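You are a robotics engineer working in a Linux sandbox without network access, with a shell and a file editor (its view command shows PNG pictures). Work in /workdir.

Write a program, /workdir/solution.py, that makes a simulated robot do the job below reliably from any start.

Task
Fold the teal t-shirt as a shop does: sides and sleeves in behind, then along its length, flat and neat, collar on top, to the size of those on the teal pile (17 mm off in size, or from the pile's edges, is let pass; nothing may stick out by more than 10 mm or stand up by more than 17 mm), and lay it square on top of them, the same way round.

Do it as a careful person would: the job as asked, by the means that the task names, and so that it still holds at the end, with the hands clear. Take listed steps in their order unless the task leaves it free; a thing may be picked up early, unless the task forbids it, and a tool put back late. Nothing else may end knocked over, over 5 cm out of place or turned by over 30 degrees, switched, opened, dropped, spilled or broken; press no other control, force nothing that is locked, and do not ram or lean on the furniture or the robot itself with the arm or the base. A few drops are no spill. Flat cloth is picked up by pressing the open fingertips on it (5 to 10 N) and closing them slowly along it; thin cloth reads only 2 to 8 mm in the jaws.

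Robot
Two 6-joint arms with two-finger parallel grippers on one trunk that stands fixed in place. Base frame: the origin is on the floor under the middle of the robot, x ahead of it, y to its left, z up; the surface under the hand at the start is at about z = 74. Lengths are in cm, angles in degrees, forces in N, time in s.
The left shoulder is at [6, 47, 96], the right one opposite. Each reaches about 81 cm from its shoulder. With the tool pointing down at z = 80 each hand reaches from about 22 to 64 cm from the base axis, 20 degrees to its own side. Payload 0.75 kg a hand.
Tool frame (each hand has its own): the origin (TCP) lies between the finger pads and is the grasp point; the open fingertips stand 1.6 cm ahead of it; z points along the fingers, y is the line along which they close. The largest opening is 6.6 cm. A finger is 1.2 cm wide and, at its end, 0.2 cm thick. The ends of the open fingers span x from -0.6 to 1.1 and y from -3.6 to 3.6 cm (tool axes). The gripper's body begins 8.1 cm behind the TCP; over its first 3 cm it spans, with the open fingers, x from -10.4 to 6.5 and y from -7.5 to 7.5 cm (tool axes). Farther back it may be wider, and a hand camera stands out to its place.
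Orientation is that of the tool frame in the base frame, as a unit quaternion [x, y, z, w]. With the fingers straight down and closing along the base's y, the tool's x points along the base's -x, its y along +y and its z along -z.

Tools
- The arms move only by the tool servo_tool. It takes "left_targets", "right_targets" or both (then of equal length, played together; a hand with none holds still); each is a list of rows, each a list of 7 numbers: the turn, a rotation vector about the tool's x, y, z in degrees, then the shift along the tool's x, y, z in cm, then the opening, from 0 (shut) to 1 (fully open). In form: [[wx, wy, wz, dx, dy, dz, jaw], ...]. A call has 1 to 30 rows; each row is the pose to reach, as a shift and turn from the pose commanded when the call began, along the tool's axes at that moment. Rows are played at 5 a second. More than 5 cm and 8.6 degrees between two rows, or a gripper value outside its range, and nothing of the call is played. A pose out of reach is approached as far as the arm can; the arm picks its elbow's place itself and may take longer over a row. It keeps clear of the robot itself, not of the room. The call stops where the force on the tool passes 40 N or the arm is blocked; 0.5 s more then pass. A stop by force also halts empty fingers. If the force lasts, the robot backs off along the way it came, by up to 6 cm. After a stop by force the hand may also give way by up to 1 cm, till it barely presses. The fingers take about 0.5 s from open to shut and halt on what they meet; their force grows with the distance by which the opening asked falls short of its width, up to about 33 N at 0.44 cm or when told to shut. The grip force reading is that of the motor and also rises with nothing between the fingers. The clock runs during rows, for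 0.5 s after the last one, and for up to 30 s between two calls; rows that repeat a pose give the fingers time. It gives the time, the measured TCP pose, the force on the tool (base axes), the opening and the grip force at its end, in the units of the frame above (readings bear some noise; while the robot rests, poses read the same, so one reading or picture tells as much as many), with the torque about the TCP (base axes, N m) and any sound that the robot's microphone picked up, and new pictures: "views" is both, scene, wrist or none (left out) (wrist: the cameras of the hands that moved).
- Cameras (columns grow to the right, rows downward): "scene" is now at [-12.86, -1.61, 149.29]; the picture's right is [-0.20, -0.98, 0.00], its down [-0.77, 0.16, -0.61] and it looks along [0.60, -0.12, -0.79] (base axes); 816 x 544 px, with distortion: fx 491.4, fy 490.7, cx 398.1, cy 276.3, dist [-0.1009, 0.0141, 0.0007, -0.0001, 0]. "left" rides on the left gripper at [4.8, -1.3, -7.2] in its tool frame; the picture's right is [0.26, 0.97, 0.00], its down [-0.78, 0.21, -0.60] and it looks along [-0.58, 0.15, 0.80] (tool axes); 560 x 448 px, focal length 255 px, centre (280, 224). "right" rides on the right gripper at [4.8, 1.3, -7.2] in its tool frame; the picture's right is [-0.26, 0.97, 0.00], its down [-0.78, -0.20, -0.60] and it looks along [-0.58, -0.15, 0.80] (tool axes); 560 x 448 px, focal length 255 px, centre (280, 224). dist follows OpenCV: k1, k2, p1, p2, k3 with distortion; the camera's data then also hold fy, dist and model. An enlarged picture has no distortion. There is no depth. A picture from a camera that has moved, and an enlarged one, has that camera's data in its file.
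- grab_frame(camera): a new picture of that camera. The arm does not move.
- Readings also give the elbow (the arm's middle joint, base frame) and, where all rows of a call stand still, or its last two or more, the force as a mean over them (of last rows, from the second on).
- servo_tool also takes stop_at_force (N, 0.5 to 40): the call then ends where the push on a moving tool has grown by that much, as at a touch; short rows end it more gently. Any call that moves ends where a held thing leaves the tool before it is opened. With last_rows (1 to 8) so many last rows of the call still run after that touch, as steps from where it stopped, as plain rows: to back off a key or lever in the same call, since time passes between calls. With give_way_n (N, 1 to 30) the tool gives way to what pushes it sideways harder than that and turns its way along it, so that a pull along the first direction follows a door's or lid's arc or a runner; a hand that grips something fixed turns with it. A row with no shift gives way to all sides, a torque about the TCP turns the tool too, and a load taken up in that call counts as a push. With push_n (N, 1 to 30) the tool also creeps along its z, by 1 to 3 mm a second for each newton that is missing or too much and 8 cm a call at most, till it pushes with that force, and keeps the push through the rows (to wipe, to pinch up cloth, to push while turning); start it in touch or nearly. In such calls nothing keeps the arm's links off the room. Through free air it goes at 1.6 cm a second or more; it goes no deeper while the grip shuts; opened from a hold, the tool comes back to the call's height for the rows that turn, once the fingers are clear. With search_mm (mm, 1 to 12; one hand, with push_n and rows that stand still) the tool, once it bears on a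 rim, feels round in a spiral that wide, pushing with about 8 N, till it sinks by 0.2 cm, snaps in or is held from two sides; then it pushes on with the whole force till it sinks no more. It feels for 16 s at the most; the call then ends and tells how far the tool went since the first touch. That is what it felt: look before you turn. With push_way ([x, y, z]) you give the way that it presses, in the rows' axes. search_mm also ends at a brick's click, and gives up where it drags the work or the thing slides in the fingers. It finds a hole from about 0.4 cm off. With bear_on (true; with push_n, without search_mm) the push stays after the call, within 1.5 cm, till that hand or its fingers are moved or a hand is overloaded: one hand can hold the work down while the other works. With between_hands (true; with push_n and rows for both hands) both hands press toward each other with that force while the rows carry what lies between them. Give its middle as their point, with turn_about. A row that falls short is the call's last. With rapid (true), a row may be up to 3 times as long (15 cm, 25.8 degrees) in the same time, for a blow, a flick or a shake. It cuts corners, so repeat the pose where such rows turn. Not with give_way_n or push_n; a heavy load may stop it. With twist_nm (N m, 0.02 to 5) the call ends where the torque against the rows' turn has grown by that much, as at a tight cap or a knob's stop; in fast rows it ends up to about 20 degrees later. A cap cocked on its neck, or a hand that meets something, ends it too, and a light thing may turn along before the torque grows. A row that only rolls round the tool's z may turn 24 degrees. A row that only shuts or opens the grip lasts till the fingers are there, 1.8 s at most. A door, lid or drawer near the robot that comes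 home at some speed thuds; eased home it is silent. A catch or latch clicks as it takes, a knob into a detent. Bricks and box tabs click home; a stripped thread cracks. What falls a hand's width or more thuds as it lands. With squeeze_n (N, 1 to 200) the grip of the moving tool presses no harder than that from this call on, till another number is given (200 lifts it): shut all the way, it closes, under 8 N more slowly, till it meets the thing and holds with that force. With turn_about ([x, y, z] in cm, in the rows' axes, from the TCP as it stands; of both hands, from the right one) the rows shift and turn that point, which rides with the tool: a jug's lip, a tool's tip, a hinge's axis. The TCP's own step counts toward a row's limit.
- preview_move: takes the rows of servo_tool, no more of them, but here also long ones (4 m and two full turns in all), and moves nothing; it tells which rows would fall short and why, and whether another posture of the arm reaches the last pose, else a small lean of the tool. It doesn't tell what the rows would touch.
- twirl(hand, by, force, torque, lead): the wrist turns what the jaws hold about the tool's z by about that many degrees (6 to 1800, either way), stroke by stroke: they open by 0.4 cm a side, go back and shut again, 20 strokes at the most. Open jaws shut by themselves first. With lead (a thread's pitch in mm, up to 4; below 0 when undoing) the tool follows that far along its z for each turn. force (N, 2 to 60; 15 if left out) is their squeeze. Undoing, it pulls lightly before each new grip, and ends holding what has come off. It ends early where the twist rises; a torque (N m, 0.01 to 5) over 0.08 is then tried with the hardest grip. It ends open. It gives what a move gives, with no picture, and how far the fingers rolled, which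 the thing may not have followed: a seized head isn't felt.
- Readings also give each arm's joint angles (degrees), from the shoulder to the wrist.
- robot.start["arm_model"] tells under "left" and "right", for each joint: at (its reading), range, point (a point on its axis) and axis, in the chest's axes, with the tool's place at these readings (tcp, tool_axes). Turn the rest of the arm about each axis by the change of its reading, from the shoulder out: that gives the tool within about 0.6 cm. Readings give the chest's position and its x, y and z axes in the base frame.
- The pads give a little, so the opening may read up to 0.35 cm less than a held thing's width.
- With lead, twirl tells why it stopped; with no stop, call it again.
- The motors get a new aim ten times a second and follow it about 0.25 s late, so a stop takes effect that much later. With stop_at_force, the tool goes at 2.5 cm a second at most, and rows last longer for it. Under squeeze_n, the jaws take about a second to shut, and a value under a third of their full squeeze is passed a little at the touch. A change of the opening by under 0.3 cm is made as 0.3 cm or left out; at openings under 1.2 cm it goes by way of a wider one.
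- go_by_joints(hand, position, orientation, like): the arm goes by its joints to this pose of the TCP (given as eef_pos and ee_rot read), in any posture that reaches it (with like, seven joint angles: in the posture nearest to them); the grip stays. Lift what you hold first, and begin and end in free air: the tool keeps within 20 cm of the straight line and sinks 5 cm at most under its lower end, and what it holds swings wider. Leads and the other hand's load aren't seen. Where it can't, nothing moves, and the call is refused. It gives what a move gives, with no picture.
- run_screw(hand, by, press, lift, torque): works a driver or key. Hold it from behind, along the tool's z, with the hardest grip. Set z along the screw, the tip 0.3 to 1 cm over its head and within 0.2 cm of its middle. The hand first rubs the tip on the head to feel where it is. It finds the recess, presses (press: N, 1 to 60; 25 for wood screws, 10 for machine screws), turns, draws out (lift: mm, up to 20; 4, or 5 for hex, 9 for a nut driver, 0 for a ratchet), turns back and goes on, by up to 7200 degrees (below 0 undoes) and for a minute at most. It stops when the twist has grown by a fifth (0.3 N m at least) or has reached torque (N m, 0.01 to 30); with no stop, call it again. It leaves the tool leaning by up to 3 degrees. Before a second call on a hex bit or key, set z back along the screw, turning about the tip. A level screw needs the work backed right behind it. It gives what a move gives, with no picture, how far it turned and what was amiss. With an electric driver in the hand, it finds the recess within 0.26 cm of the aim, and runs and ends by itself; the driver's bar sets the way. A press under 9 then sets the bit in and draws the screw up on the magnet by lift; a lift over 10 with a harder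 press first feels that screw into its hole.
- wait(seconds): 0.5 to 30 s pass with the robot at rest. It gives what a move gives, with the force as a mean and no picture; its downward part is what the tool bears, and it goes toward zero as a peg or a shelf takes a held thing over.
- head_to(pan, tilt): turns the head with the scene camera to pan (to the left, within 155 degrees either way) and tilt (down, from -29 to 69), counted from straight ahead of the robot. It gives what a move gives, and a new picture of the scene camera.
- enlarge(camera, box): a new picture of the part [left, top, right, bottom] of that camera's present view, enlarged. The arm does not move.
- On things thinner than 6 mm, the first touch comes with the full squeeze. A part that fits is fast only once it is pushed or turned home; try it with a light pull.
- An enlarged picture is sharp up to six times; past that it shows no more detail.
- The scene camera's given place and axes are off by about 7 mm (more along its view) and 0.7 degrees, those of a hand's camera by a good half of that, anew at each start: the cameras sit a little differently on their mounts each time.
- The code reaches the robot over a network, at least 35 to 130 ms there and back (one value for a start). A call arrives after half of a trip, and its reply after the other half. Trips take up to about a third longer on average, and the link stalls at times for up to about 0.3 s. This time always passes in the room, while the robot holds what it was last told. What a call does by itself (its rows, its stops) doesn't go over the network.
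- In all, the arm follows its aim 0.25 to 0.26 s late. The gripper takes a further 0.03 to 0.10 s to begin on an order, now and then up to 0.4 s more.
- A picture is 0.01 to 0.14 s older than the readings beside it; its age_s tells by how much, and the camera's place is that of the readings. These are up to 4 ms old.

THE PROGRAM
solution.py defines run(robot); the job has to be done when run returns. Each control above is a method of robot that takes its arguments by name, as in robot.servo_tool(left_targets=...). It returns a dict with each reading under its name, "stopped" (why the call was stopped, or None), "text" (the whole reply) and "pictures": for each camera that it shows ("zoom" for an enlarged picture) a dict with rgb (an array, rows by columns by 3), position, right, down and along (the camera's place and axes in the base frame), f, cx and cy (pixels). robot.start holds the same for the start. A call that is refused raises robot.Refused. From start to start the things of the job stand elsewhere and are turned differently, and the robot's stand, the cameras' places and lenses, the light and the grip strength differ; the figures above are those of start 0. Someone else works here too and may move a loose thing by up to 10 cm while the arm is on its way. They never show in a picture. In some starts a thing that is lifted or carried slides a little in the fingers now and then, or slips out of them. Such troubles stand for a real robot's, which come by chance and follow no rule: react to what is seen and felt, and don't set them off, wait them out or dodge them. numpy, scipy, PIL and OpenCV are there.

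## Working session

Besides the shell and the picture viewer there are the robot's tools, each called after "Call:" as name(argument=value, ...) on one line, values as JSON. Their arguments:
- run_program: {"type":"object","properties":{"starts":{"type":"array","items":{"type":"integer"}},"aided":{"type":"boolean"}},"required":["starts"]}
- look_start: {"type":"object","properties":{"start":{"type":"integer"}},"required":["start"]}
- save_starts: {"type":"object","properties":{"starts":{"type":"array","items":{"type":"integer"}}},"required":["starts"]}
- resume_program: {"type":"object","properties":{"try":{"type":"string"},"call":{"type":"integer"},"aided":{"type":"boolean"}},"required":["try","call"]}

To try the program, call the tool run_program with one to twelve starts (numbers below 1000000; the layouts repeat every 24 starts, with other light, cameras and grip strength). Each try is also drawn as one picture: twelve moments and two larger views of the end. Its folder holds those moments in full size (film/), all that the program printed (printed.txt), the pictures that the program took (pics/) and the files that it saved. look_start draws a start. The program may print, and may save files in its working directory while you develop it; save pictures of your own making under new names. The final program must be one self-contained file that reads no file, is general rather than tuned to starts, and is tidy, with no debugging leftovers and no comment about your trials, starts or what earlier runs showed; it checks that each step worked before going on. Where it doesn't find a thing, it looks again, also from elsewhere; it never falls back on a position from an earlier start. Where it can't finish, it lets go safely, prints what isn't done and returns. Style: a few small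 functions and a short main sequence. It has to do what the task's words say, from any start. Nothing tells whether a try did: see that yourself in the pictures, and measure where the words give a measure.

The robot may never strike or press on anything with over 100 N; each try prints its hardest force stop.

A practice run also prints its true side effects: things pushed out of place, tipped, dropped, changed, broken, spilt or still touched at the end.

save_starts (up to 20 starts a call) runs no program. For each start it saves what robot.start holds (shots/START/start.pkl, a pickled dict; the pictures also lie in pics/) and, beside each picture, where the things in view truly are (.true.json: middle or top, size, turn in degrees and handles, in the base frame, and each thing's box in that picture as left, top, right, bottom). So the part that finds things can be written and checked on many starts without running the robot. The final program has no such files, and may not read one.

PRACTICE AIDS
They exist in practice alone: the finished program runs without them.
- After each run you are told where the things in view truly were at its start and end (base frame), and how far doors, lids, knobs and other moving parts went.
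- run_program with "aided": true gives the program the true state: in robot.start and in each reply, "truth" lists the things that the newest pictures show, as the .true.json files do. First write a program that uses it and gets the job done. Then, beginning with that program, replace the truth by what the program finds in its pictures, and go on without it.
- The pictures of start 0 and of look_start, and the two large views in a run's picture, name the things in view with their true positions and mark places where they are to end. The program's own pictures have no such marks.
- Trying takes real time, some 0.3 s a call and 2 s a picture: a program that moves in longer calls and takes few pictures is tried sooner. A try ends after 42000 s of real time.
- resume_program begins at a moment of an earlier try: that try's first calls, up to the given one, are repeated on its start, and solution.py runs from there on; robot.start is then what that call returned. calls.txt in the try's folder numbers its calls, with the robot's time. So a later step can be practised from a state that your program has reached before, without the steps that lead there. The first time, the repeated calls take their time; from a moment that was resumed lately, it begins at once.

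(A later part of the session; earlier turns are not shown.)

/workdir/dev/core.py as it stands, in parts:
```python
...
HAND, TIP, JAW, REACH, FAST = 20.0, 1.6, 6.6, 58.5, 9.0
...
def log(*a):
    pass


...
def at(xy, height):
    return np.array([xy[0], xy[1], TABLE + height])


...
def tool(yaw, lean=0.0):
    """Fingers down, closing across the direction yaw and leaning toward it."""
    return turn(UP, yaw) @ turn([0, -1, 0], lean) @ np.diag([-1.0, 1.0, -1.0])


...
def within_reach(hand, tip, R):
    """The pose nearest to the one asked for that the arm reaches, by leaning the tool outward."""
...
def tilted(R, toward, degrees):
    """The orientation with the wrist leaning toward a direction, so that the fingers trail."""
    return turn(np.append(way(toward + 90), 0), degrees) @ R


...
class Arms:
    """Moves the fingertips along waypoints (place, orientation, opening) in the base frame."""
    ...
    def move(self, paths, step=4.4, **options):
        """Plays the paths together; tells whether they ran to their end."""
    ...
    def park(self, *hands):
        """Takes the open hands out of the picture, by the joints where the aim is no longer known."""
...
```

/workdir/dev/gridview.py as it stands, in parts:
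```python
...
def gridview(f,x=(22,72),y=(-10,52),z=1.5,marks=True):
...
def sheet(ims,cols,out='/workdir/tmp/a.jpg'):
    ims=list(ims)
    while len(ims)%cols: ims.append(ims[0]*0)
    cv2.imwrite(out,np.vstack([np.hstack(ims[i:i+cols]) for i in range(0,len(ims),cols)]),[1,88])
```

View /workdir/tmp/a.jpg

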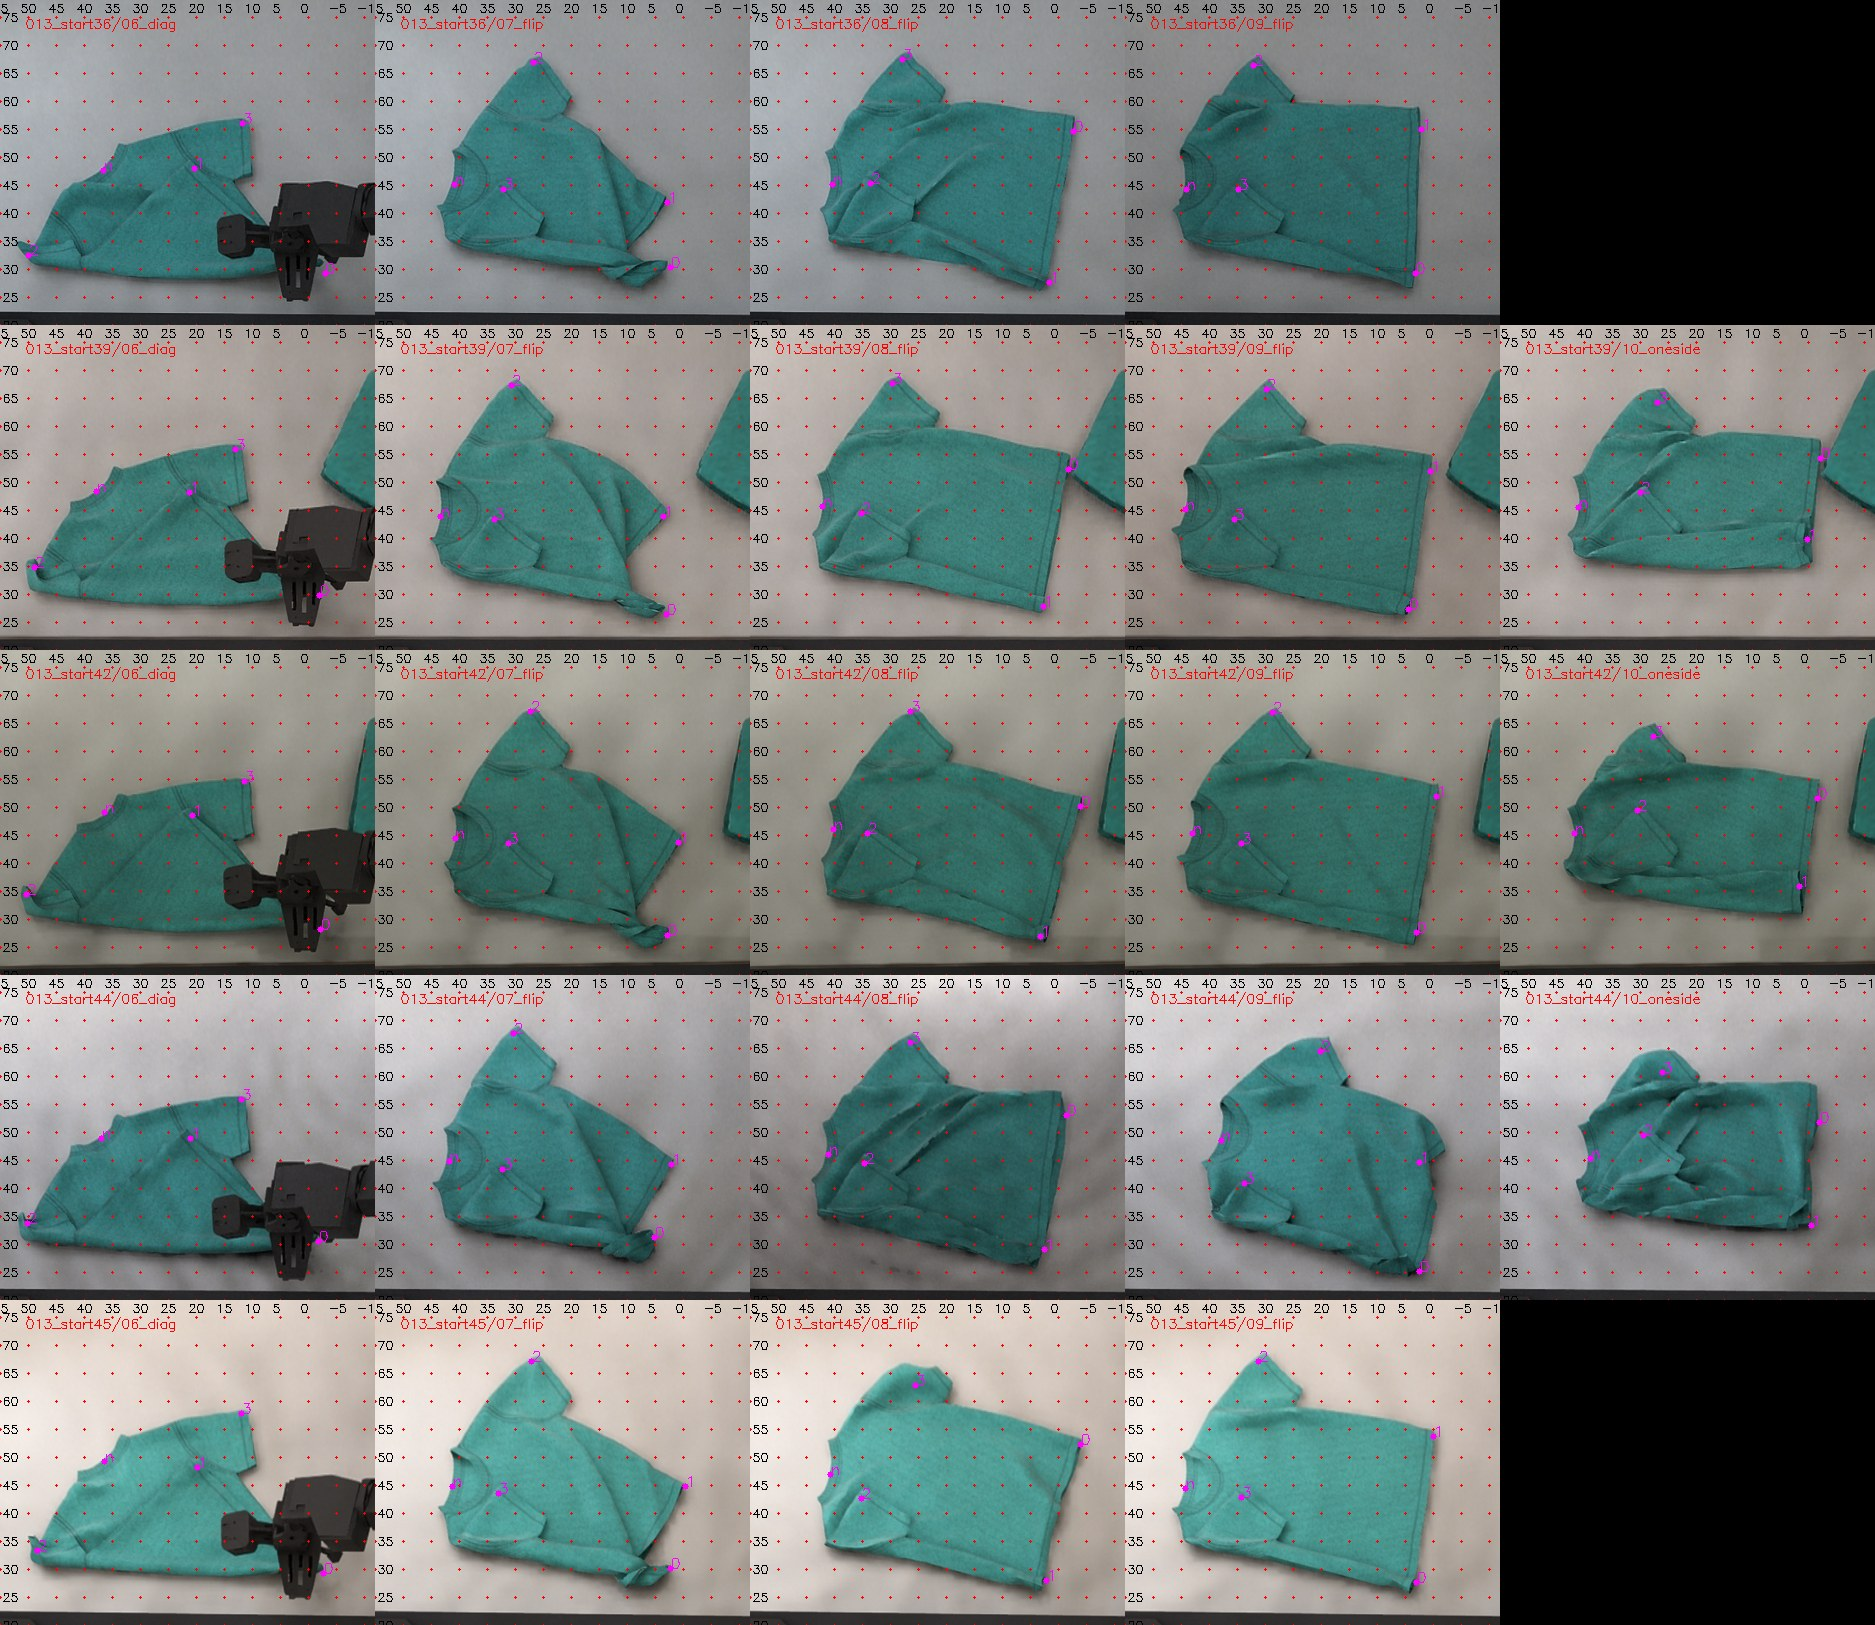

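```bash
cd /workdir; cat > tmp/v1.py <<'E'
import sys,glob; sys.path.insert(0,'/workdir/dev')
from gridview import *
ims=[]
for s in (37,40,43,42):
    for t in ('_oneside','_strip'):
        f=[f for f in sorted(glob.glob(f'runs/013_start{s}/[0-9][0-9]{t}.png'))][0]
        ims.append(gridview(f,x=(27,72),y=(8,52),z=1.05))
sheet(ims,4)
E
python3 tmp/v1.py; grep -A14 "z_oneside" runs/013_start43/log.txt | cut -c1-250
```

```text
[3224] dump 09_z_oneside
[3224] edge -1 [-10.5 -10.6 -10.6 -10.6 -10.6 -10.7 -10.6 -10.5 -10.4 -10.2 -10.1]
  t=149.9 | r [57.6 -1.4  8.9] e[-0.3 -0.1  0.4] lean36 F[-4 -4  1] o4.80 g0 | l [66.7 26.8  8.8] e[-0.2 -0.   0.5] lean26 F[-1  1  1] o4.80 g0
  t=151.1 | r [57.6 -1.4  2.7] e[0.  0.1 0.7] lean36 F[1 1 2] o4.80 g0 | l [66.7 26.8  2.6] e[-0.  -0.1  0.5] lean26 F[-2  0  1] o4.80 g0
  t=152.1 | r [57.6 -1.5 -0.6] e[0.1 0.3 1.6] lean36 F[-11 -10  12] o4.77 g0 | l [66.7 26.9 -0.5] e[ 0.2 -0.1  1.2] lean26 F[-8  4  9] o4.82 g0
  t=153.5 | r [54.2  1.8 -0.7] e[1.2 0.1 1.7] lean36 F[ 5  1 10] o0.29 g22 | l [65.9 30.8 -0.5] e[ 0.6 -1.1  1.3] lean26 F[ 7 -5 10] o0.35 g17
  t=154.4 | r [55.9  0.3  3.3] e[-0.5 -0.  -2.1] lean36 F[ 6  6 -3] o0.29 g22 | l [65.9 29.1  3.1] e[-0.7  0.3 -2.2] lean26 F[ 0  1 -2] o0.35 g16
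  t=158.3 | r [44.4  1.4  1.6] e[ 0.1 -0.1 -0.2] lean25 F[4 7 1] o0.27 g22 | l [40.2 31.6  1.6] e[ 0.5 -0.3  0.7] lean17 F[1 0 1] o0.34 g16
  t=159.1 | r [44.3  1.5  1.6] e[ 0.1 -0.1 -0.2] lean25 F[-3 -6  1] o0.27 g22 | l [39.7 31.9  1.6] e[ 0.3 -0.2  0.3] lean17 F[ 3 -1  1] o0.34 g17
  t=160.9 | r [41.3  1.7  6.6] e[-0.1 -0.4 -1.9] lean25 F[ 2  4 -3] o2.98 g0 | l [36.7 32.2  6.6] e[ 0.1  0.1 -0.5] lean17 F[ 2 -1 -2] o2.94 g0
  t=164.2 | r [ 24. -64.  38.] e[-0.2 -0.1 -0.5] lean0 F[-2  2 -4] o6.58 g0 | l [24. 64. 38.] e[-0.1 -0.2 -0.3] lean0 F[-2 -2 -4] o6.59 g0
[3494] dump 10_strip
[3494] strip area 753
[3494] edge -1 [-10.2 -10.4 -10.2  -9.9  -9.7  -9.5  -9.3  -9.3  -9.   -8.9  -8.5  -8.3  -7.9]
[3494] edge 1 [8.4 8.5 8.5 8.4 8.3 8.3 8.6 8.7 8.7 8.6 8.5 8.5 8.4]
```

View /workdir/tmp/a.jpg

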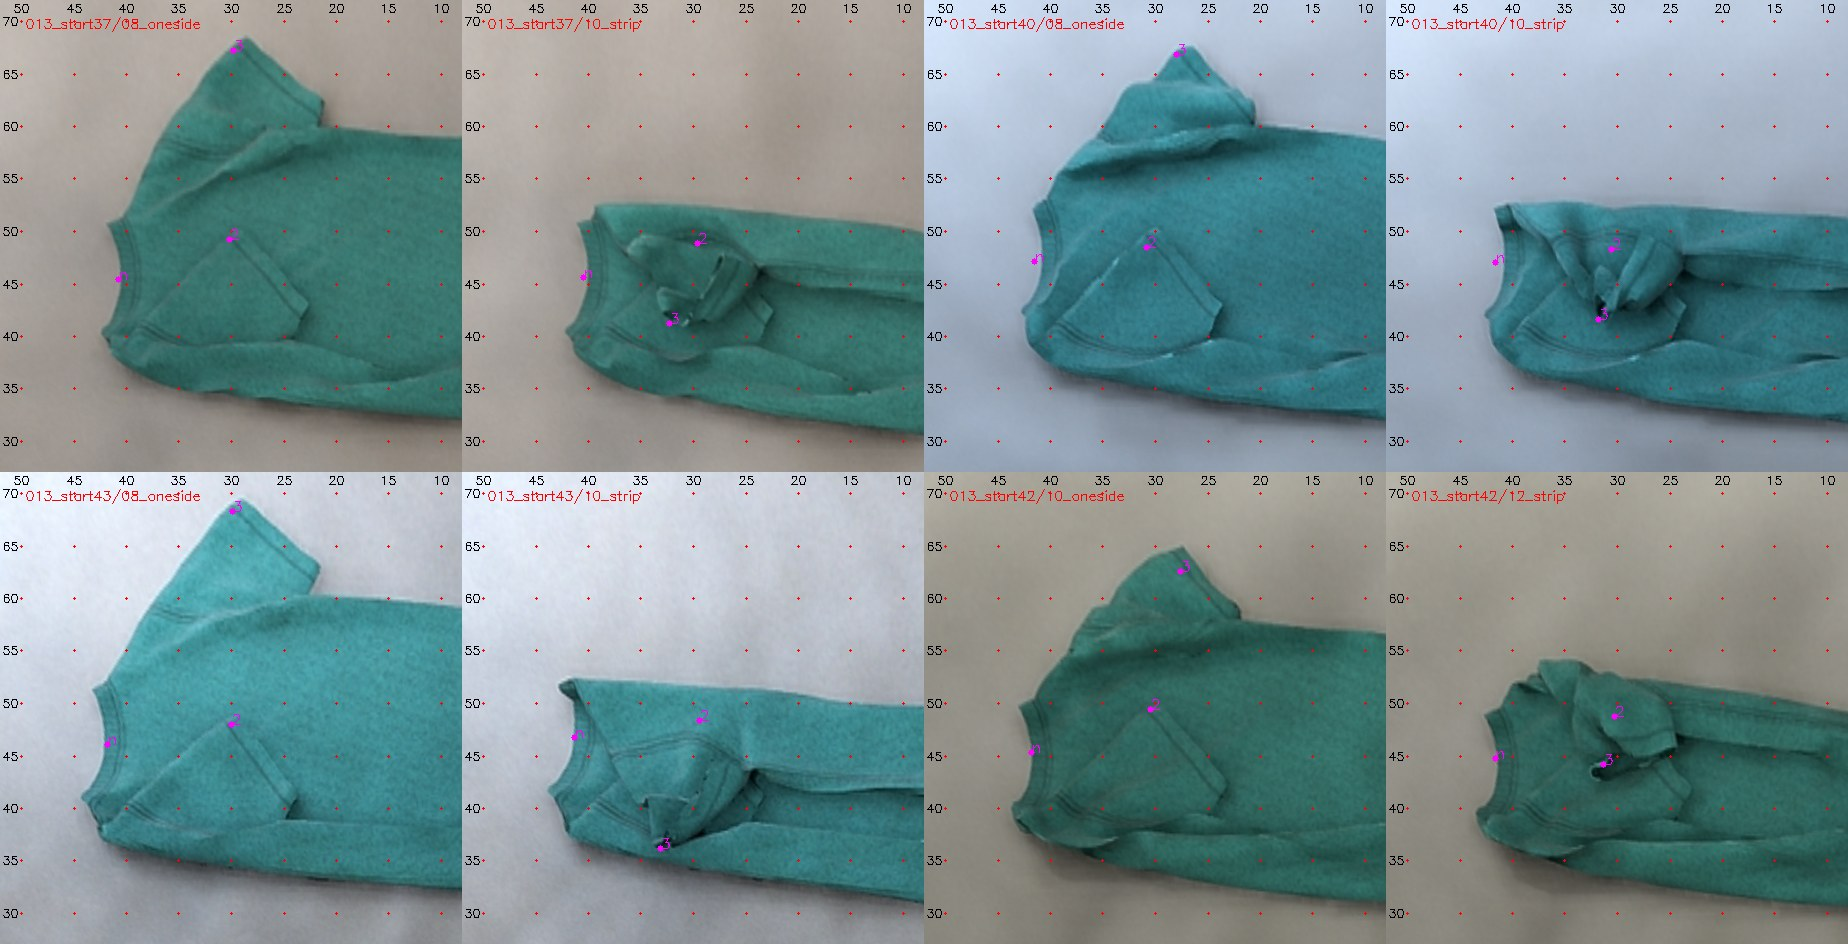

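```bash
cd /workdir; python3 - <<'E'
import pickle,glob
for s,t in ((43,'oneside'),(43,'strip'),(43,'half'),(43,'end'),(40,'strip'),(40,'half'),(40,'end'),(37,'strip'),(37,'flip')):
    f=glob.glob(f'runs/013_start{s}/[0-9][0-9]_{t}.pkl')[0]
    for x in pickle.load(open(f,'rb')):
        if isinstance(x,dict): print(s,t,{k:v for k,v in x.items() if k not in('box',)})
d=pickle.load(open('runs/013_start43/02_start.pkl','rb'))
for t in d[-1]: print(t)
E
cat runs/013_start43/printed.txt | head -30; cat dev/fake.py dev/dry5.py
```

```text
43 oneside {'name': 'teal t-shirt', 'centre': [46.4, 21.7, 74.5], 'corners': [[32.4, 0.6, 75.2], [58.2, -2.0, 74.2], [67.8, 30.8, 74.3], [36.8, 41.6, 74.9]], 'top_z': 76.6, 'own_corners': [[57.2, -2.1, 74.2], [38.0, 0.4, 75.0], [48.0, 30.0, 74.6], [68.3, 29.9, 74.1]], 'lies_open': 0.8, 'neck': [46.1, 41.8, 74.2]}
43 strip {'name': 'teal t-shirt', 'centre': [42.0, 21.6, 74.8], 'corners': [[30.7, 1.3, 75.1], [48.3, -2.2, 74.9], [50.9, 41.9, 75.7], [37.4, 41.4, 74.7]], 'top_z': 77.9, 'own_corners': [[42.5, -1.2, 75.4], [36.3, 0.6, 74.9], [48.4, 29.4, 74.6], [36.2, 33.1, 75.7]], 'lies_open': 0.5, 'neck': [46.8, 41.3, 74.2]}
43 half {'name': 'teal t-shirt', 'centre': [40.9, 11.1, 75.3], 'corners': [[30.2, 3.2, 75.0], [48.2, 0.6, 75.6], [49.1, 24.1, 75.7], [35.5, 23.9, 74.6]], 'top_z': 78.9, 'own_corners': [[45.5, 19.3, 75.5], [41.2, 14.3, 77.8], [46.3, 11.8, 74.5], [33.9, 15.4, 75.5]], 'lies_open': 0.28, 'neck': [44.9, 23.7, 74.2]}
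43 end {'name': 'teal t-shirt', 'centre': [44.0, -29.7, 79.7], 'corners': [[35.1, -38.1, 79.6], [54.6, -39.5, 79.5], [58.3, -25.2, 76.7], [35.4, -20.0, 81.2]], 'top_z': 82.6, 'own_corners': [[51.4, -26.7, 78.7], [48.1, -37.2, 80.4], [52.1, -27.4, 79.5], [45.7, -37.8, 80.0]], 'lies_open': 0.28, 'neck': [56.3, -29.5, 77.3]}
40 strip {'name': 'teal t-shirt', 'centre': [42.8, 21.8, 74.9], 'corners': [[31.2, 1.0, 74.2], [49.1, -2.3, 75.2], [51.2, 41.9, 75.3], [37.4, 41.3, 76.3]], 'top_z': 78.7, 'own_corners': [[44.8, -1.6, 75.0], [35.7, 1.4, 74.7], [48.3, 30.6, 75.3], [41.6, 31.8, 76.1]], 'lies_open': 0.53, 'neck': [47.0, 41.6, 74.2]}
40 half {'name': 'teal t-shirt', 'centre': [43.4, 29.4, 75.6], 'corners': [[32.2, 21.5, 75.5], [50.6, 19.9, 75.5], [51.4, 41.7, 75.3], [37.5, 41.3, 76.1]], 'top_z': 79.7, 'own_corners': [[44.1, 34.0, 78.5], [42.4, 33.6, 76.9], [48.2, 30.6, 75.1], [41.4, 31.8, 75.8]], 'lies_open': 0.26, 'neck': [47.1, 41.6, 74.2]}
40 end {'name': 'teal t-shirt', 'centre': [41.5, -32.2, 80.1], 'corners': [[31.7, -25.1, 80.2], [34.4, -43.8, 79.4], [51.5, -38.3, 80.5], [49.6, -23.5, 80.1]], 'top_z': 83.5, 'own_corners': [[48.3, -23.7, 79.1], [49.1, -37.2, 78.3], [44.6, -27.5, 82.3], [45.6, -32.9, 79.5]], 'lies_open': 0.26, 'neck': [51.2, -30.2, 78.8]}
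37 strip {'name': 'teal t-shirt', 'centre': [42.1, 21.1, 74.9], 'corners': [[30.3, 0.3, 74.3], [47.7, -2.9, 74.2], [50.7, 41.4, 74.2], [37.3, 40.5, 75.4]], 'top_z': 79.1, 'own_corners': [[43.3, -1.2, 75.7], [35.8, 1.0, 75.0], [48.9, 29.6, 74.5], [41.2, 32.3, 77.4]], 'lies_open': 0.52, 'neck': [45.6, 40.5, 74.2]}
37 flip {'name': 'teal t-shirt', 'centre': [43.3, 21.4, 74.5], 'corners': [[26.4, 2.8, 74.5], [50.9, -2.8, 74.4], [67.1, 28.1, 74.1], [34.5, 40.6, 75.5]], 'top_z': 76.8, 'own_corners': [[31.0, 3.7, 75.1], [49.8, -2.3, 74.2], [67.1, 28.1, 74.1], [44.5, 31.8, 74.8]], 'lies_open': 0.8, 'neck': [44.6, 41.0, 74.2]}
{'name': 'teal t-shirt', 'centre': [51.6, 6.7, 76.2], 'corners': [[41.0, 2.9, 75.5], [53.7, -2.5, 75.7], [61.4, 11.8, 75.1], [43.9, 17.1, 74.5]], 'top_z': 80.5, 'own_corners': [[47.0, 3.5, 74.3], [51.9, 7.4, 74.2], [56.0, 1.3, 74.1], [45.1, 17.2, 74.2]], 'lies_open': 0.22, 'neck': [55.4, 11.0, 74.2]}

import pickle,numpy as np,cv2
from scipy.spatial.transform import Rotation as Ro
SH={'left':np.array([6,47,96.]),'right':np.array([6,-47,96.])}
class Fake:
    class Refused(Exception): pass
    def __init__(s,n=0):
        s.start=pickle.load(open(f'/workdir/shots/{n}/start.pkl','rb')); s.r=dict(s.start); s.r['text']=''; s.r['stopped']=None
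    def servo_tool(s,**k):
        r=dict(s.r); n=0
        for h in SH:
            rows=k.get(h+'_targets')
            if rows is None: continue
            assert 1<=len(rows)<=30 and n in (0,len(rows)); n=len(rows)
            p=np.array(r[h+'_eef_pos']); R=Ro.from_quat(r[h+'_ee_rot']); lp,lR=p,R
            for w in rows:
                q=p+R.apply(w[3:6]); Q=R*Ro.from_rotvec(w[:3],degrees=True); m=3 if k.get('rapid') else 1
                assert np.linalg.norm(q-lp)<=5*m,('step',np.linalg.norm(q-lp)); assert np.degrees((lR.inv()*Q).magnitude())<=8.6*m,'turn'
                assert np.linalg.norm(q-20*Q.as_matrix()[:,2]-SH[h])<58.7,'reach'; assert 0<=w[6]<=1
                lp,lR=q,Q
            r[h+'_eef_pos']=list(lp); r[h+'_ee_rot']=list(lR.as_quat()); r[h+'_opening']=max(.3,6.6*w[6])
        r['time']+=n*.2+.5; s.r=r; return r
    def head_to(s,**k): return s.r
    def grab_frame(s,**k): return s.r
    def wait(s,**k): return s.r
    def enlarge(s,camera,box): return dict(s.r,pictures={'zoom':s.start['pictures'][camera]})
import sys,os,numpy as np,pickle,json
n=sys.argv[1]; os.makedirs(f'/workdir/tmp/dry_start{n}',exist_ok=True); os.chdir(f'/workdir/tmp/dry_start{n}'); sys.path[:0]=['/workdir','/workdir/dev']
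import solution,core,fake
from core import *
core.find_fingertips=lambda p,t: core.project(p,t)
def ld(k): return pickle.load(open(f'/workdir/runs/010_start29/{k}.pkl','rb'))[0]
def poly(sh,F): return F(along(sh,.1)[0])
F=Frame((47,45),78); G=Frame((45,44),85)
one=np.vstack([HALF,[(-9.3,-43.5),(-9.3,-2.1)],HALF[3:0:-1]*[-1,1]])
O={'cigar':ld('03_cigar'),'held':ld('04_held'),'diag':ld('05_diag'),'flip':poly(SHAPE,F),'oneside':poly(one,G),'strip':poly(folded_shape(43.5),G),'dragged':poly(folded_shape(23),Frame((41,23),75))}
O['half']=poly(folded_shape(23),G if int(n)%2==0 else Frame((43,24),85))
solution.look=lambda e,p,tag,h=0:(np.zeros((740,1360,3),'u1'),O[tag]); solution.neckline=lambda v,F:.05
r=fake.Fake(int(n)%24); r.start['truth']=r.r['truth']=[{'name':'folded','centre':[45,-30,77],'yaw':-80}]
for h in SHOULDER: r.r[h+'_ft_force']=[0,0,7]
solution.run(r); L=open('log.txt').read().split('\n'); import re; print('\n'.join(re.sub(r' e\[.*?\]| F\[.*?\]| g\d+','',l)[:150] for l in L[int(sys.argv[2]):]))
```

```bash
cd /workdir; python3 - <<'E'
import pickle
s=pickle.load(open('shots/0/start.pkl','rb'))
for h in ('left','right'):
    print(h,s['arm_model'][h])
E
cat runs/011_start0/solution.py | head -50; head -c 5000 runs/011_start0/log.txt; cat runs/012_start0/solution.py | head -40; head -c 2500 runs/012_start0/log.txt
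```

```text
left {'at': [54.33, 28.7, 0.0, 66.86, 0.07, 85.31, 54.27], 'range': [[-175.0, 175.0], [-104.0, 70.0], [0.0, 0.0], [2.0, 178.0], [-175.0, 175.0], [-105.0, 126.0], [-175.0, 175.0]], 'point': [[6.0, 47.0, -4.81], [6.0, 47.0, 0.0], [6.0, 47.0, 0.0], [17.45, 31.05, 23.45], [29.05, 14.88, 21.52], [34.86, 6.8, 20.55], [34.75, 6.92, 10.07]], 'axis': [[0.0, 0.0, -1.0], [0.8124, 0.5831, 0.0], [0.0, 0.0, 0.0], [0.8124, 0.5831, 0.0], [-0.5804, 0.8086, 0.097], [0.8123, 0.5832, -0.0013], [0.0099, -0.0116, 0.9999]], 'slides': [False, False, False, False, False, False, False], 'tcp': [34.67, 7.03, 0.57], 'tool_axes': [[-1.0, 0.0, 0.0091], [0.0001, 0.9999, 0.0116], [-0.0091, 0.0116, -0.9999]]}
right {'at': [40.91, 8.67, 0.0, 80.9, -0.02, 91.09, 40.75], 'range': [[-175.0, 175.0], [-104.0, 70.0], [0.0, 0.0], [2.0, 178.0], [-175.0, 175.0], [-105.0, 126.0], [-175.0, 175.0]], 'point': [[6.0, -47.0, -4.8], [6.0, -47.0, 0.0], [6.0, -47.0, 0.0], [13.87, -40.18, 28.76], [28.98, -27.09, 28.91], [36.54, -20.54, 28.99], [36.45, -20.62, 18.51]], 'axis': [[0.0, 0.0, 1.0], [-0.6548, 0.7558, 0.0], [0.0, 0.0, 0.0], [-0.6548, 0.7558, 0.0], [0.7557, 0.6548, 0.0075], [-0.6548, 0.7558, -0.0003], [-0.0085, -0.0078, -0.9999]], 'slides': [False, False, False, False, False, False, False], 'tcp': [36.38, -20.69, 9.01], 'tool_axes': [[-1.0, -0.0019, 0.0077], [-0.002, 1.0, -0.0078], [-0.0077, -0.0078, -0.9999]]}
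import sys; sys.path.insert(0,'/workdir/dev')
from hooks import *
from core import *
from hooks import log, dump
def prev(arms,h,goals):
    p,R,_=arms.aim[h]
    rows=[[*Rotation.from_matrix(R.T@Q).as_rotvec(degrees=True).tolist(),*(R.T@(q-TIP*Q[:,2]-p+TIP*R[:,2])).tolist(),0.] for q,Q in goals]
    try: r=arms.robot.preview_move(**{h+'_targets':rows})
    except arms.robot.Refused as e: return 'REF '+str(e)
    return ' '.join(l for l in r['text'].split('\n') if not l.startswith(('time','left_','right_','chest','head')))
def lean(toward,l): return turn(np.append(way(toward+90),0),l)
def run(robot):
    arms=Arms(robot); arms.park('left','right'); out=[]
    arms.move({'right':[(at((35,-10),25),tool(50),0)],'left':[(at((40,40),25),tool(0),0)]})
    def test(tag,h,xy,z,yaw,toward,l):
        s=prev(arms,h,[(at(np.add(xy,[8,0]),z+12),lean(toward,l/2)@tool(yaw)),(at(xy,z),lean(toward,l)@tool(yaw))]); out.append((tag,h,xy,z,yaw,toward,l,s))
    for x in (24,25.5,27,28.5,30):
        for l in (0,8,14,20,30):
            for yaw in (77,122,-13): test('lay','right',(x,5),.5,yaw,167,l)
    for x in (32,36,40):
        for l in (0,8,14,20,30,40): test('layl','left',(x,41),.5,77,167,l); test('layl','left',(x,41),.5,-103,167,l)
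    for x in (23,26,29,33,38,44):
        for y in (-15,-30,-46):
            for H in (-30,0,30):
                for l in (0,10,20,30): test('pile','right',(x,y),5.5,H+90,H+180,l)
    pickle.dump(out,open('prev.pkl','wb'))
    for h in SHOULDER:
        R=tool(bearing(h,PARK[h])/2); t=robot.wait(seconds=.5)['time']
        arms.reply=robot.go_by_joints(hand=h,position=(PARK[h]-TIP*R[:,2]).tolist(),orientation=Rotation.from_matrix(R).as_quat().tolist())
        arms.aim[h]=(np.array(PARK[h],float),R,0); log('joints',arms.reply['time']-t,arms.pose(h)[0]-PARK[h],arms.reply['text'])
        arms.move({h:[arms.shifted(h,0*UP,1)]})
    arms.park('left','right')
    # closings on the bare table
    for k,(sweep,shift) in enumerate(((True,0),(False,0),(False,.06),(False,.15))):
        R=tool(0); touch=arms.press({'left':(np.array([42.,40]),R)},4.6/JAW,7,0)
        o=R[:,1]*2.3*sweep+shift*4*UP*-1
        arms.move({'left':[arms.shifted('left',o*t,4.6/JAW*(1-t)) for t in (.25,.5,.75,1)]}); log('closed',sweep,shift)
        arms.move({'left':[arms.shifted('left',6*UP,1)]})
  t=3.8 | l [24. 64. 38.] e[-0.3 -0.  -0.7] lean0 F[-3 -2 -3] o6.59 g0 | r [ 24. -64.  38.] e[-0.2  0.1 -0.4] lean0 F[-2  4 -4] o6.59 g0
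  t=7.4 | r [ 35. -10.  25.] e[-0.1 -0.3  0.3] lean0 F[-5 -5 -3] o0.00 g25 | l [40. 40. 25.] e[-0.6  0.1  0.1] lean0 F[-4  1  0] o0.00 g26
[96] joints 1.8999999999999986 [ 0.28  0.09 -0.99] time: 25.9
left_eef_pos: [24.32, 64.13, 112.61]
left_ee_rot: [-0.187, 0.982, -0.01, -0.015]
left_ft_force: [0.2, 0.0, -2.3]
left_ft_torque: [0.05, -0.09, -0.02]
left_opening: 0.0
left_gripper_force: 25.7
left_joint angles: [-43.1, -17.9, 0.0, 96.0, 0.0, 104.0, -21.5]
left_elbow: [3.4, 44.59, 126.4]
right_eef_pos: [35.03, -10.06, 100.86]
right_ee_rot: [-0.423, 0.906, 0.001, 0.004]
right_ft_force: [-0.3, -2.4, 0.0]
right_ft_torque: [0.05, 0.01, 0.03]
right_opening: 0.0
right_gripper_force: 24.7
right_joint angles: [51.9, 22.2, 0.0, 69.1, -0.1, 88.4, 1.9]
right_elbow: [16.41, -33.72, 121.5]
chest position: [-0.01, -0.0, 95.99]
chest axes: [[1.0, 0.0001, 0.0], [-0.0001, 1.0, 0.0], [0.0, 0.0, 1.0]]
head pan, tilt: [-11.6, 52.1]
  t=27.2 | l [24. 64. 38.] e[ 0.2  0.1 -0.9] lean0 F[ 0  1 -2] o6.59 g0
[105] joints 2.599999999999998 [ 0.46 -0.24 -0.55] time: 30.9
left_eef_pos: [24.23, 64.17, 112.83]
left_ee_rot: [-0.189, 0.982, -0.009, -0.013]
left_ft_force: [1.2, 0.1, -1.4]
left_ft_torque: [0.06, -0.05, 0.0]
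left_opening: 6.59
left_gripper_force: 0.1
left_joint angles: [-43.3, -18.0, 0.0, 95.7, 0.0, 104.2, -21.6]
left_elbow: [3.41, 44.49, 126.4]
right_eef_pos: [24.48, -64.26, 113.05]
right_ee_rot: [0.187, 0.982, 0.004, -0.008]
right_ft_force: [4.1, -2.7, 2.6]
right_ft_torque: [-0.05, -0.12, -0.03]
right_opening: 0.0
right_gripper_force: 24.8
right_joint angles: [-43.0, -18.0, 0.0, 95.2, -0.1, 103.9, -21.6]
right_elbow: [3.41, -44.51, 126.4]
chest position: [-0.01, -0.0, 95.99]
chest axes: [[1.0, -0.0001, 0.0], [0.0001, 1.0, 0.0], [0.0, 0.0, 1.0]]
head pan, tilt: [-11.6, 52.1]
  t=32.0 | r [ 24. -64.  38.] e[ 0.3 -0.3 -0.6] lean0 F[ 4 -3  1] o6.59 g0
  t=33.0 | l [24. 64. 38.] e[ 0.2  0.1 -0.7] lean0 F[ 1  1 -1] o6.59 g0 | r [ 24. -64.  38.] e[ 0.3 -0.3 -0.6] lean0 F[ 3 -2  2] o6.59 g0
  t=36.6 | l [42.  40.   2.1] e[ 0.   0.2 -0.1] lean0 F[1 1 2] o4.61 g0
  t=37.6 | l [42.  39.8  0.1] e[ 0.   0.2 -0.1] lean0 F[1 0 2] o4.61 g0
  t=38.9 | l [42.  42.1  0.1] e[ 0.  -0.9 -0.1] lean0 F[  2 -10  12] o0.00 g24
[120] closed True 0
  t=39.9 | l [42.  42.1  6.1] e[-1.1  0.1 -1.7] lean0 F[-1  0 -2] o6.59 g0
  t=41.5 | l [42.  40.   2.1] e[0.1 0.1 0.2] lean0 F[3 0 2] o4.61 g0
  t=42.4 | l [41.9 39.9 -0.1] e[-0.   0.   0.1] lean0 F[2 0 2] o4.61 g0
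  t=44.0 | l [41.9 39.9 -0.1] e[0.  0.1 0.1] lean0 F[0 1 8] o0.00 g26
[129] closed False 0
  t=45.0 | l [41.9 39.9  5.9] e[-1.   0.1 -1.6] lean0 F[-1  1 -4] o6.54 g0
  t=46.5 | l [42.  40.   2.1] e[-0.  -0.1  0.2] lean0 F[1 0 2] o4.66 g0
  t=47.5 | l [42.  40.1 -0.2] e[ 0.  -0.1  0.2] lean0 F[-1  0 10] o4.66 g0
  t=49.1 | l [42.  40.1 -0.4] e[0.1 0.  0.4] lean0 F[-1  1 16] o0.00 g25
[139] closed False 0.06
  t=50.0 | l [42.  40.1  5.6] e[-1.   0.  -1.5] lean0 F[ 1 -1 -3] o6.58 g0
  t=51.8 | l [42.  40.   2.1] e[ 0.1  0.  -0. ] lean0 F[ 1 -1  2] o4.58 g0
  t=52.8 | l [41.9 40.   0.1] e[ 0.1  0.1 -0. ] lean0 F[ 1 -1  3] o4.58 g0
  t=54.2 | l [41.9 40.  -0.5] e[0.1 0.1 0.5] lean0 F[-4  3 18] o0.00 g26
[147] closed False 0.15
  t=55.1 | l [41.9 40.   5.5] e[-0.8  0.4 -1.6] lean0 F[ 0  0 -3] o6.59 g0
import sys; sys.path.insert(0,'/workdir/dev')
from hooks import *
from core import *
from hooks import log, dump
def run(robot):
    arms=Arms(robot); arms.park('left','right')
    for h,xy,d in (('left',(65,31),-37),('left',(38,35),-10),('right',(57,0),-5),('left',(50,22),265)):
        xy=np.array(xy,float)
        if h=='right': xy=np.array([62.,-9])
        arms.gather({h:(xy,d)}); arms.release(h,toward={h:175})
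  t=2.3 | l [24. 64. 38.] e[-0.5 -0.1 -0.6] lean0 F[-3 -2 -3] o6.59 g0 | r [ 24. -64.  38.] e[-0.2  0.3 -0.1] lean0 F[-2  4 -4] o6.59 g0
  t=5.0 | l [66.2 28.9  8.8] e[-0.7 -0.4  0.3] lean26 F[-6  3  2] o4.80 g0
  t=6.2 | l [66.2 28.9  2.6] e[-0.2 -0.6  0.4] lean26 F[-4  1  2] o4.80 g0
  t=7.1 | l [66.4 29.5 -0.3] e[-0.  -0.9  0.9] lean26 F[-3  0  7] o4.77 g0
  t=8.5 | l [65.2 31.6 -0.4] e[ 0.3 -2.2  0.9] lean26 F[ 10 -10   8] o0.00 g26
  t=9.5 | l [65.  31.   3.1] e[-0.6 -0.2 -2.3] lean26 F[ 6 -4 -3] o0.00 g26
  t=11.3 | l [62.  31.3  8.1] e[-0.4 -0.1 -1.8] lean26 F[ 5 -2 -2] o3.01 g0
  t=13.6 | l [24. 64. 38.] e[-0.1  0.2 -1.2] lean0 F[ 1  0 -2] o6.59 g0
  t=16.3 | l [40.4 34.6  8.3] e[ 0.2 -0.2  0.7] lean3 F[ 1 -1  3] o4.80 g0
  t=17.5 | l [40.4 34.6  2.1] e[ 0.3 -0.3  0.6] lean3 F[1 0 2] o4.80 g0
  t=18.5 | l [40.  34.8 -0.6] e[ 0.4 -0.5  0.7] lean3 F[0 2 9] o4.77 g0
  t=19.9 | l [37.7 35.3 -0.6] e[ 1.2 -0.7  0.6] lean3 F[10 -2  8] o0.00 g25
  t=20.8 | l [38.  35.   2.7] e[-0.5 -0.1 -0.9] lean3 F[ 0 -1 -4] o0.00 g26
  t=22.6 | l [35.  35.3  7.7] e[-0.3  0.1 -0.7] lean3 F[ 1 -1 -3] o3.01 g0
  t=25.2 | l [24. 64. 38.] e[-0.2 -0.3 -0.6] lean0 F[-3 -2 -4] o6.59 g0
  t=28.3 | r [ 63.6 -10.8   8.9] e[ 0.  -0.1  0.2] lean34 F[-8 -4  1] o4.80 g0
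  t=29.5 | r [ 63.6 -10.8   2.7] e[0.3 0.1 0.6] lean34 F[1 0 1] o4.80 g0
  t=30.5 | r [ 63.3 -10.9  -0.5] e[0.4 0.2 1.2] lean34 F[-2 -1  8] o4.78 g0
  t=31.9 | r [61.7 -9.1 -0.6] e[ 2.1 -1.8  1.1] lean34 F[10 -4  9] o0.00 g26
  t=32.8 | r [62.  -9.   3.3] e[-0.6 -0.6 -2.8] lean34 F[ 0  0 -2] o0.00 g26
  t=34.6 | r [59.  -8.7  8.3] e[-0.3 -0.4 -2.1] lean34 F[ 7  5 -2] o3.01 g0
  t=37.2 | r [ 24. -64.  38.] e[-0.   0.1 -0.3] lean0 F[-2  2 -3] o6.59 g0
  t=39.8 | l [49.8 19.6  8.3] e[-0.1 -0.1  0.7] lean3 F[-2  1  1] o4.80 g0
  t=41.0 | l [49.8 19.6  2.1] e[ 0.3 -0.4  0.8] lean3 F[1 0 1] o4.80 g0
  t=41.9 | l [49.5 20.  -1. ] e[ 0.3 -0.6  1.1] lean3 F[-1  0 10] o4.77 g0
  t=43.3 | l [49.7 22.4 -1. ] e[-0.1 -2.3  1. ] lean3 F[  3 -12  10] o0.00 g26
  t=44.3 | l [50.  22.   2.7] e[-0.8  0.1 -1.8] lean3 F[ 0  0 -2] o0.00 g26
  t=46.1 | l [47.  22.3  7.7] e[-0.4  0.2 -1.5] lean3 F[ 0  0 -4] o3.01 g0
  t=48.3 | l [24. 64. 38.] e[ 0.1  0.4 -0.7] lean0 F[-2 -2 -3] o6.59 g0
```

```bash
cd /workdir; cat > solution.py <<'E'
import sys; sys.path.insert(0,'/workdir/dev')
from hooks import *
from core import *
from hooks import log, dump
def prev(arms,goals):
    t={}
    for h,gs in goals.items():
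        p,R,_=arms.aim[h]
        t[h+'_targets']=[[*Rotation.from_matrix(R.T@Q).as_rotvec(degrees=True).tolist(),*(R.T@(q-TIP*Q[:,2]-p+TIP*R[:,2])).tolist(),.7] for q,Q in gs]
    try: r=arms.robot.preview_move(**t)
    except arms.robot.Refused as e: return 'REF '+str(e)
    return ' '.join(l for l in r['text'].split('\n') if not l.startswith(('time','left_','right_','chest','head')))
def run(robot):
    arms=Arms(robot); arms.park('left','right'); out=[]
    for yr,yl in ((0,0),(180,0),(0,-180),(180,-180)):
        arms.move({'right':[(at((36,-14),25),tool(45+(yr-45)/2),.7),(at((33,-12),20),tool(yr),.7)],'left':[(at((44,24),25),tool(-30+(yl+30)/2),.7),(at((46,20),20),tool(yl),.7)]})
        for x in (31,34):
            for lean in (0,15,28):
                for D in (12,14,16,18):
                    a=within_reach('right',at((x,3),.5),tilted(tool(yr),180,lean)); b=within_reach('left',at((x+D,2),.5),tool(yl))
                    log('Y',yr,yl,x,lean,D,prev(arms,{'right':[(a[0]+[-1,-3,8],a[1]),a],'left':[(b[0]+[4,3,8],b[1]),b]})[:230])
        # real approach in the air
        arms.move({'right':[(at((32,3),16),tilted(tool(yr),180,15),.7)],'left':[(at((53,3),16),tool(yl),.7)]})
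        for D in (18,16,15,14,13,12):
            ok=arms.move({'left':[(at((32+D,3),16),tool(yl),.7)]},views='scene' if D in(14,) else 'none')
            if 'short' in arms.reply['text'] or not ok: break
        arms.move({'left':[(at((50,22),22),tool(yl),.7)]}); arms.park('left','right')
    arms.move({'left':[(at((40,40),25),tool(0),0)]})
    for x in (26,28,30,32):
        for yaw in (87,-93,0): log('L',x,yaw,prev(arms,{'left':[(at((x+8,41),12),tool(yaw)),(at((x,41),.5),tool(yaw))]})[:200])
    arms.park('left')
E
python3 -c "import ast;ast.parse(open('/workdir/solution.py').read())"
```

```text
(no output)
```

Call:
run_program(starts=[0], aided=true)

```text
start 0: the program ran to its end; ended at 79 s after 151 calls; force stops 0; side effects: none; picture: runs/014_start0/film.png
truly, at the start (base frame, cm): teal t-shirt middle [38.5, -2.7, 76.2], its own corners (two of the hem, then the upper outer ends) [[32.9, -3.0, 74.3], [39.1, -2.3, 74.2], [39.3, -9.7, 74.1], [38.6, 9.6, 74.1]], the middle of its top edge [44.0, -1.1, 74.2], 22% lying open; folded teal t-shirt middle [39.9, -35.2, 77.1], turned -103.0 degrees; folded teal t-shirt middle [40.9, -35.3, 75.0], turned -106.0 degrees
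truly, at the end (base frame, cm): teal t-shirt middle [38.5, -2.7, 76.2], its own corners (two of the hem, then the upper outer ends) [[32.9, -3.0, 74.3], [39.1, -2.3, 74.2], [39.3, -9.7, 74.1], [38.6, 9.6, 74.1]], the middle of its top edge [44.0, -1.1, 74.2], 22% lying open
```

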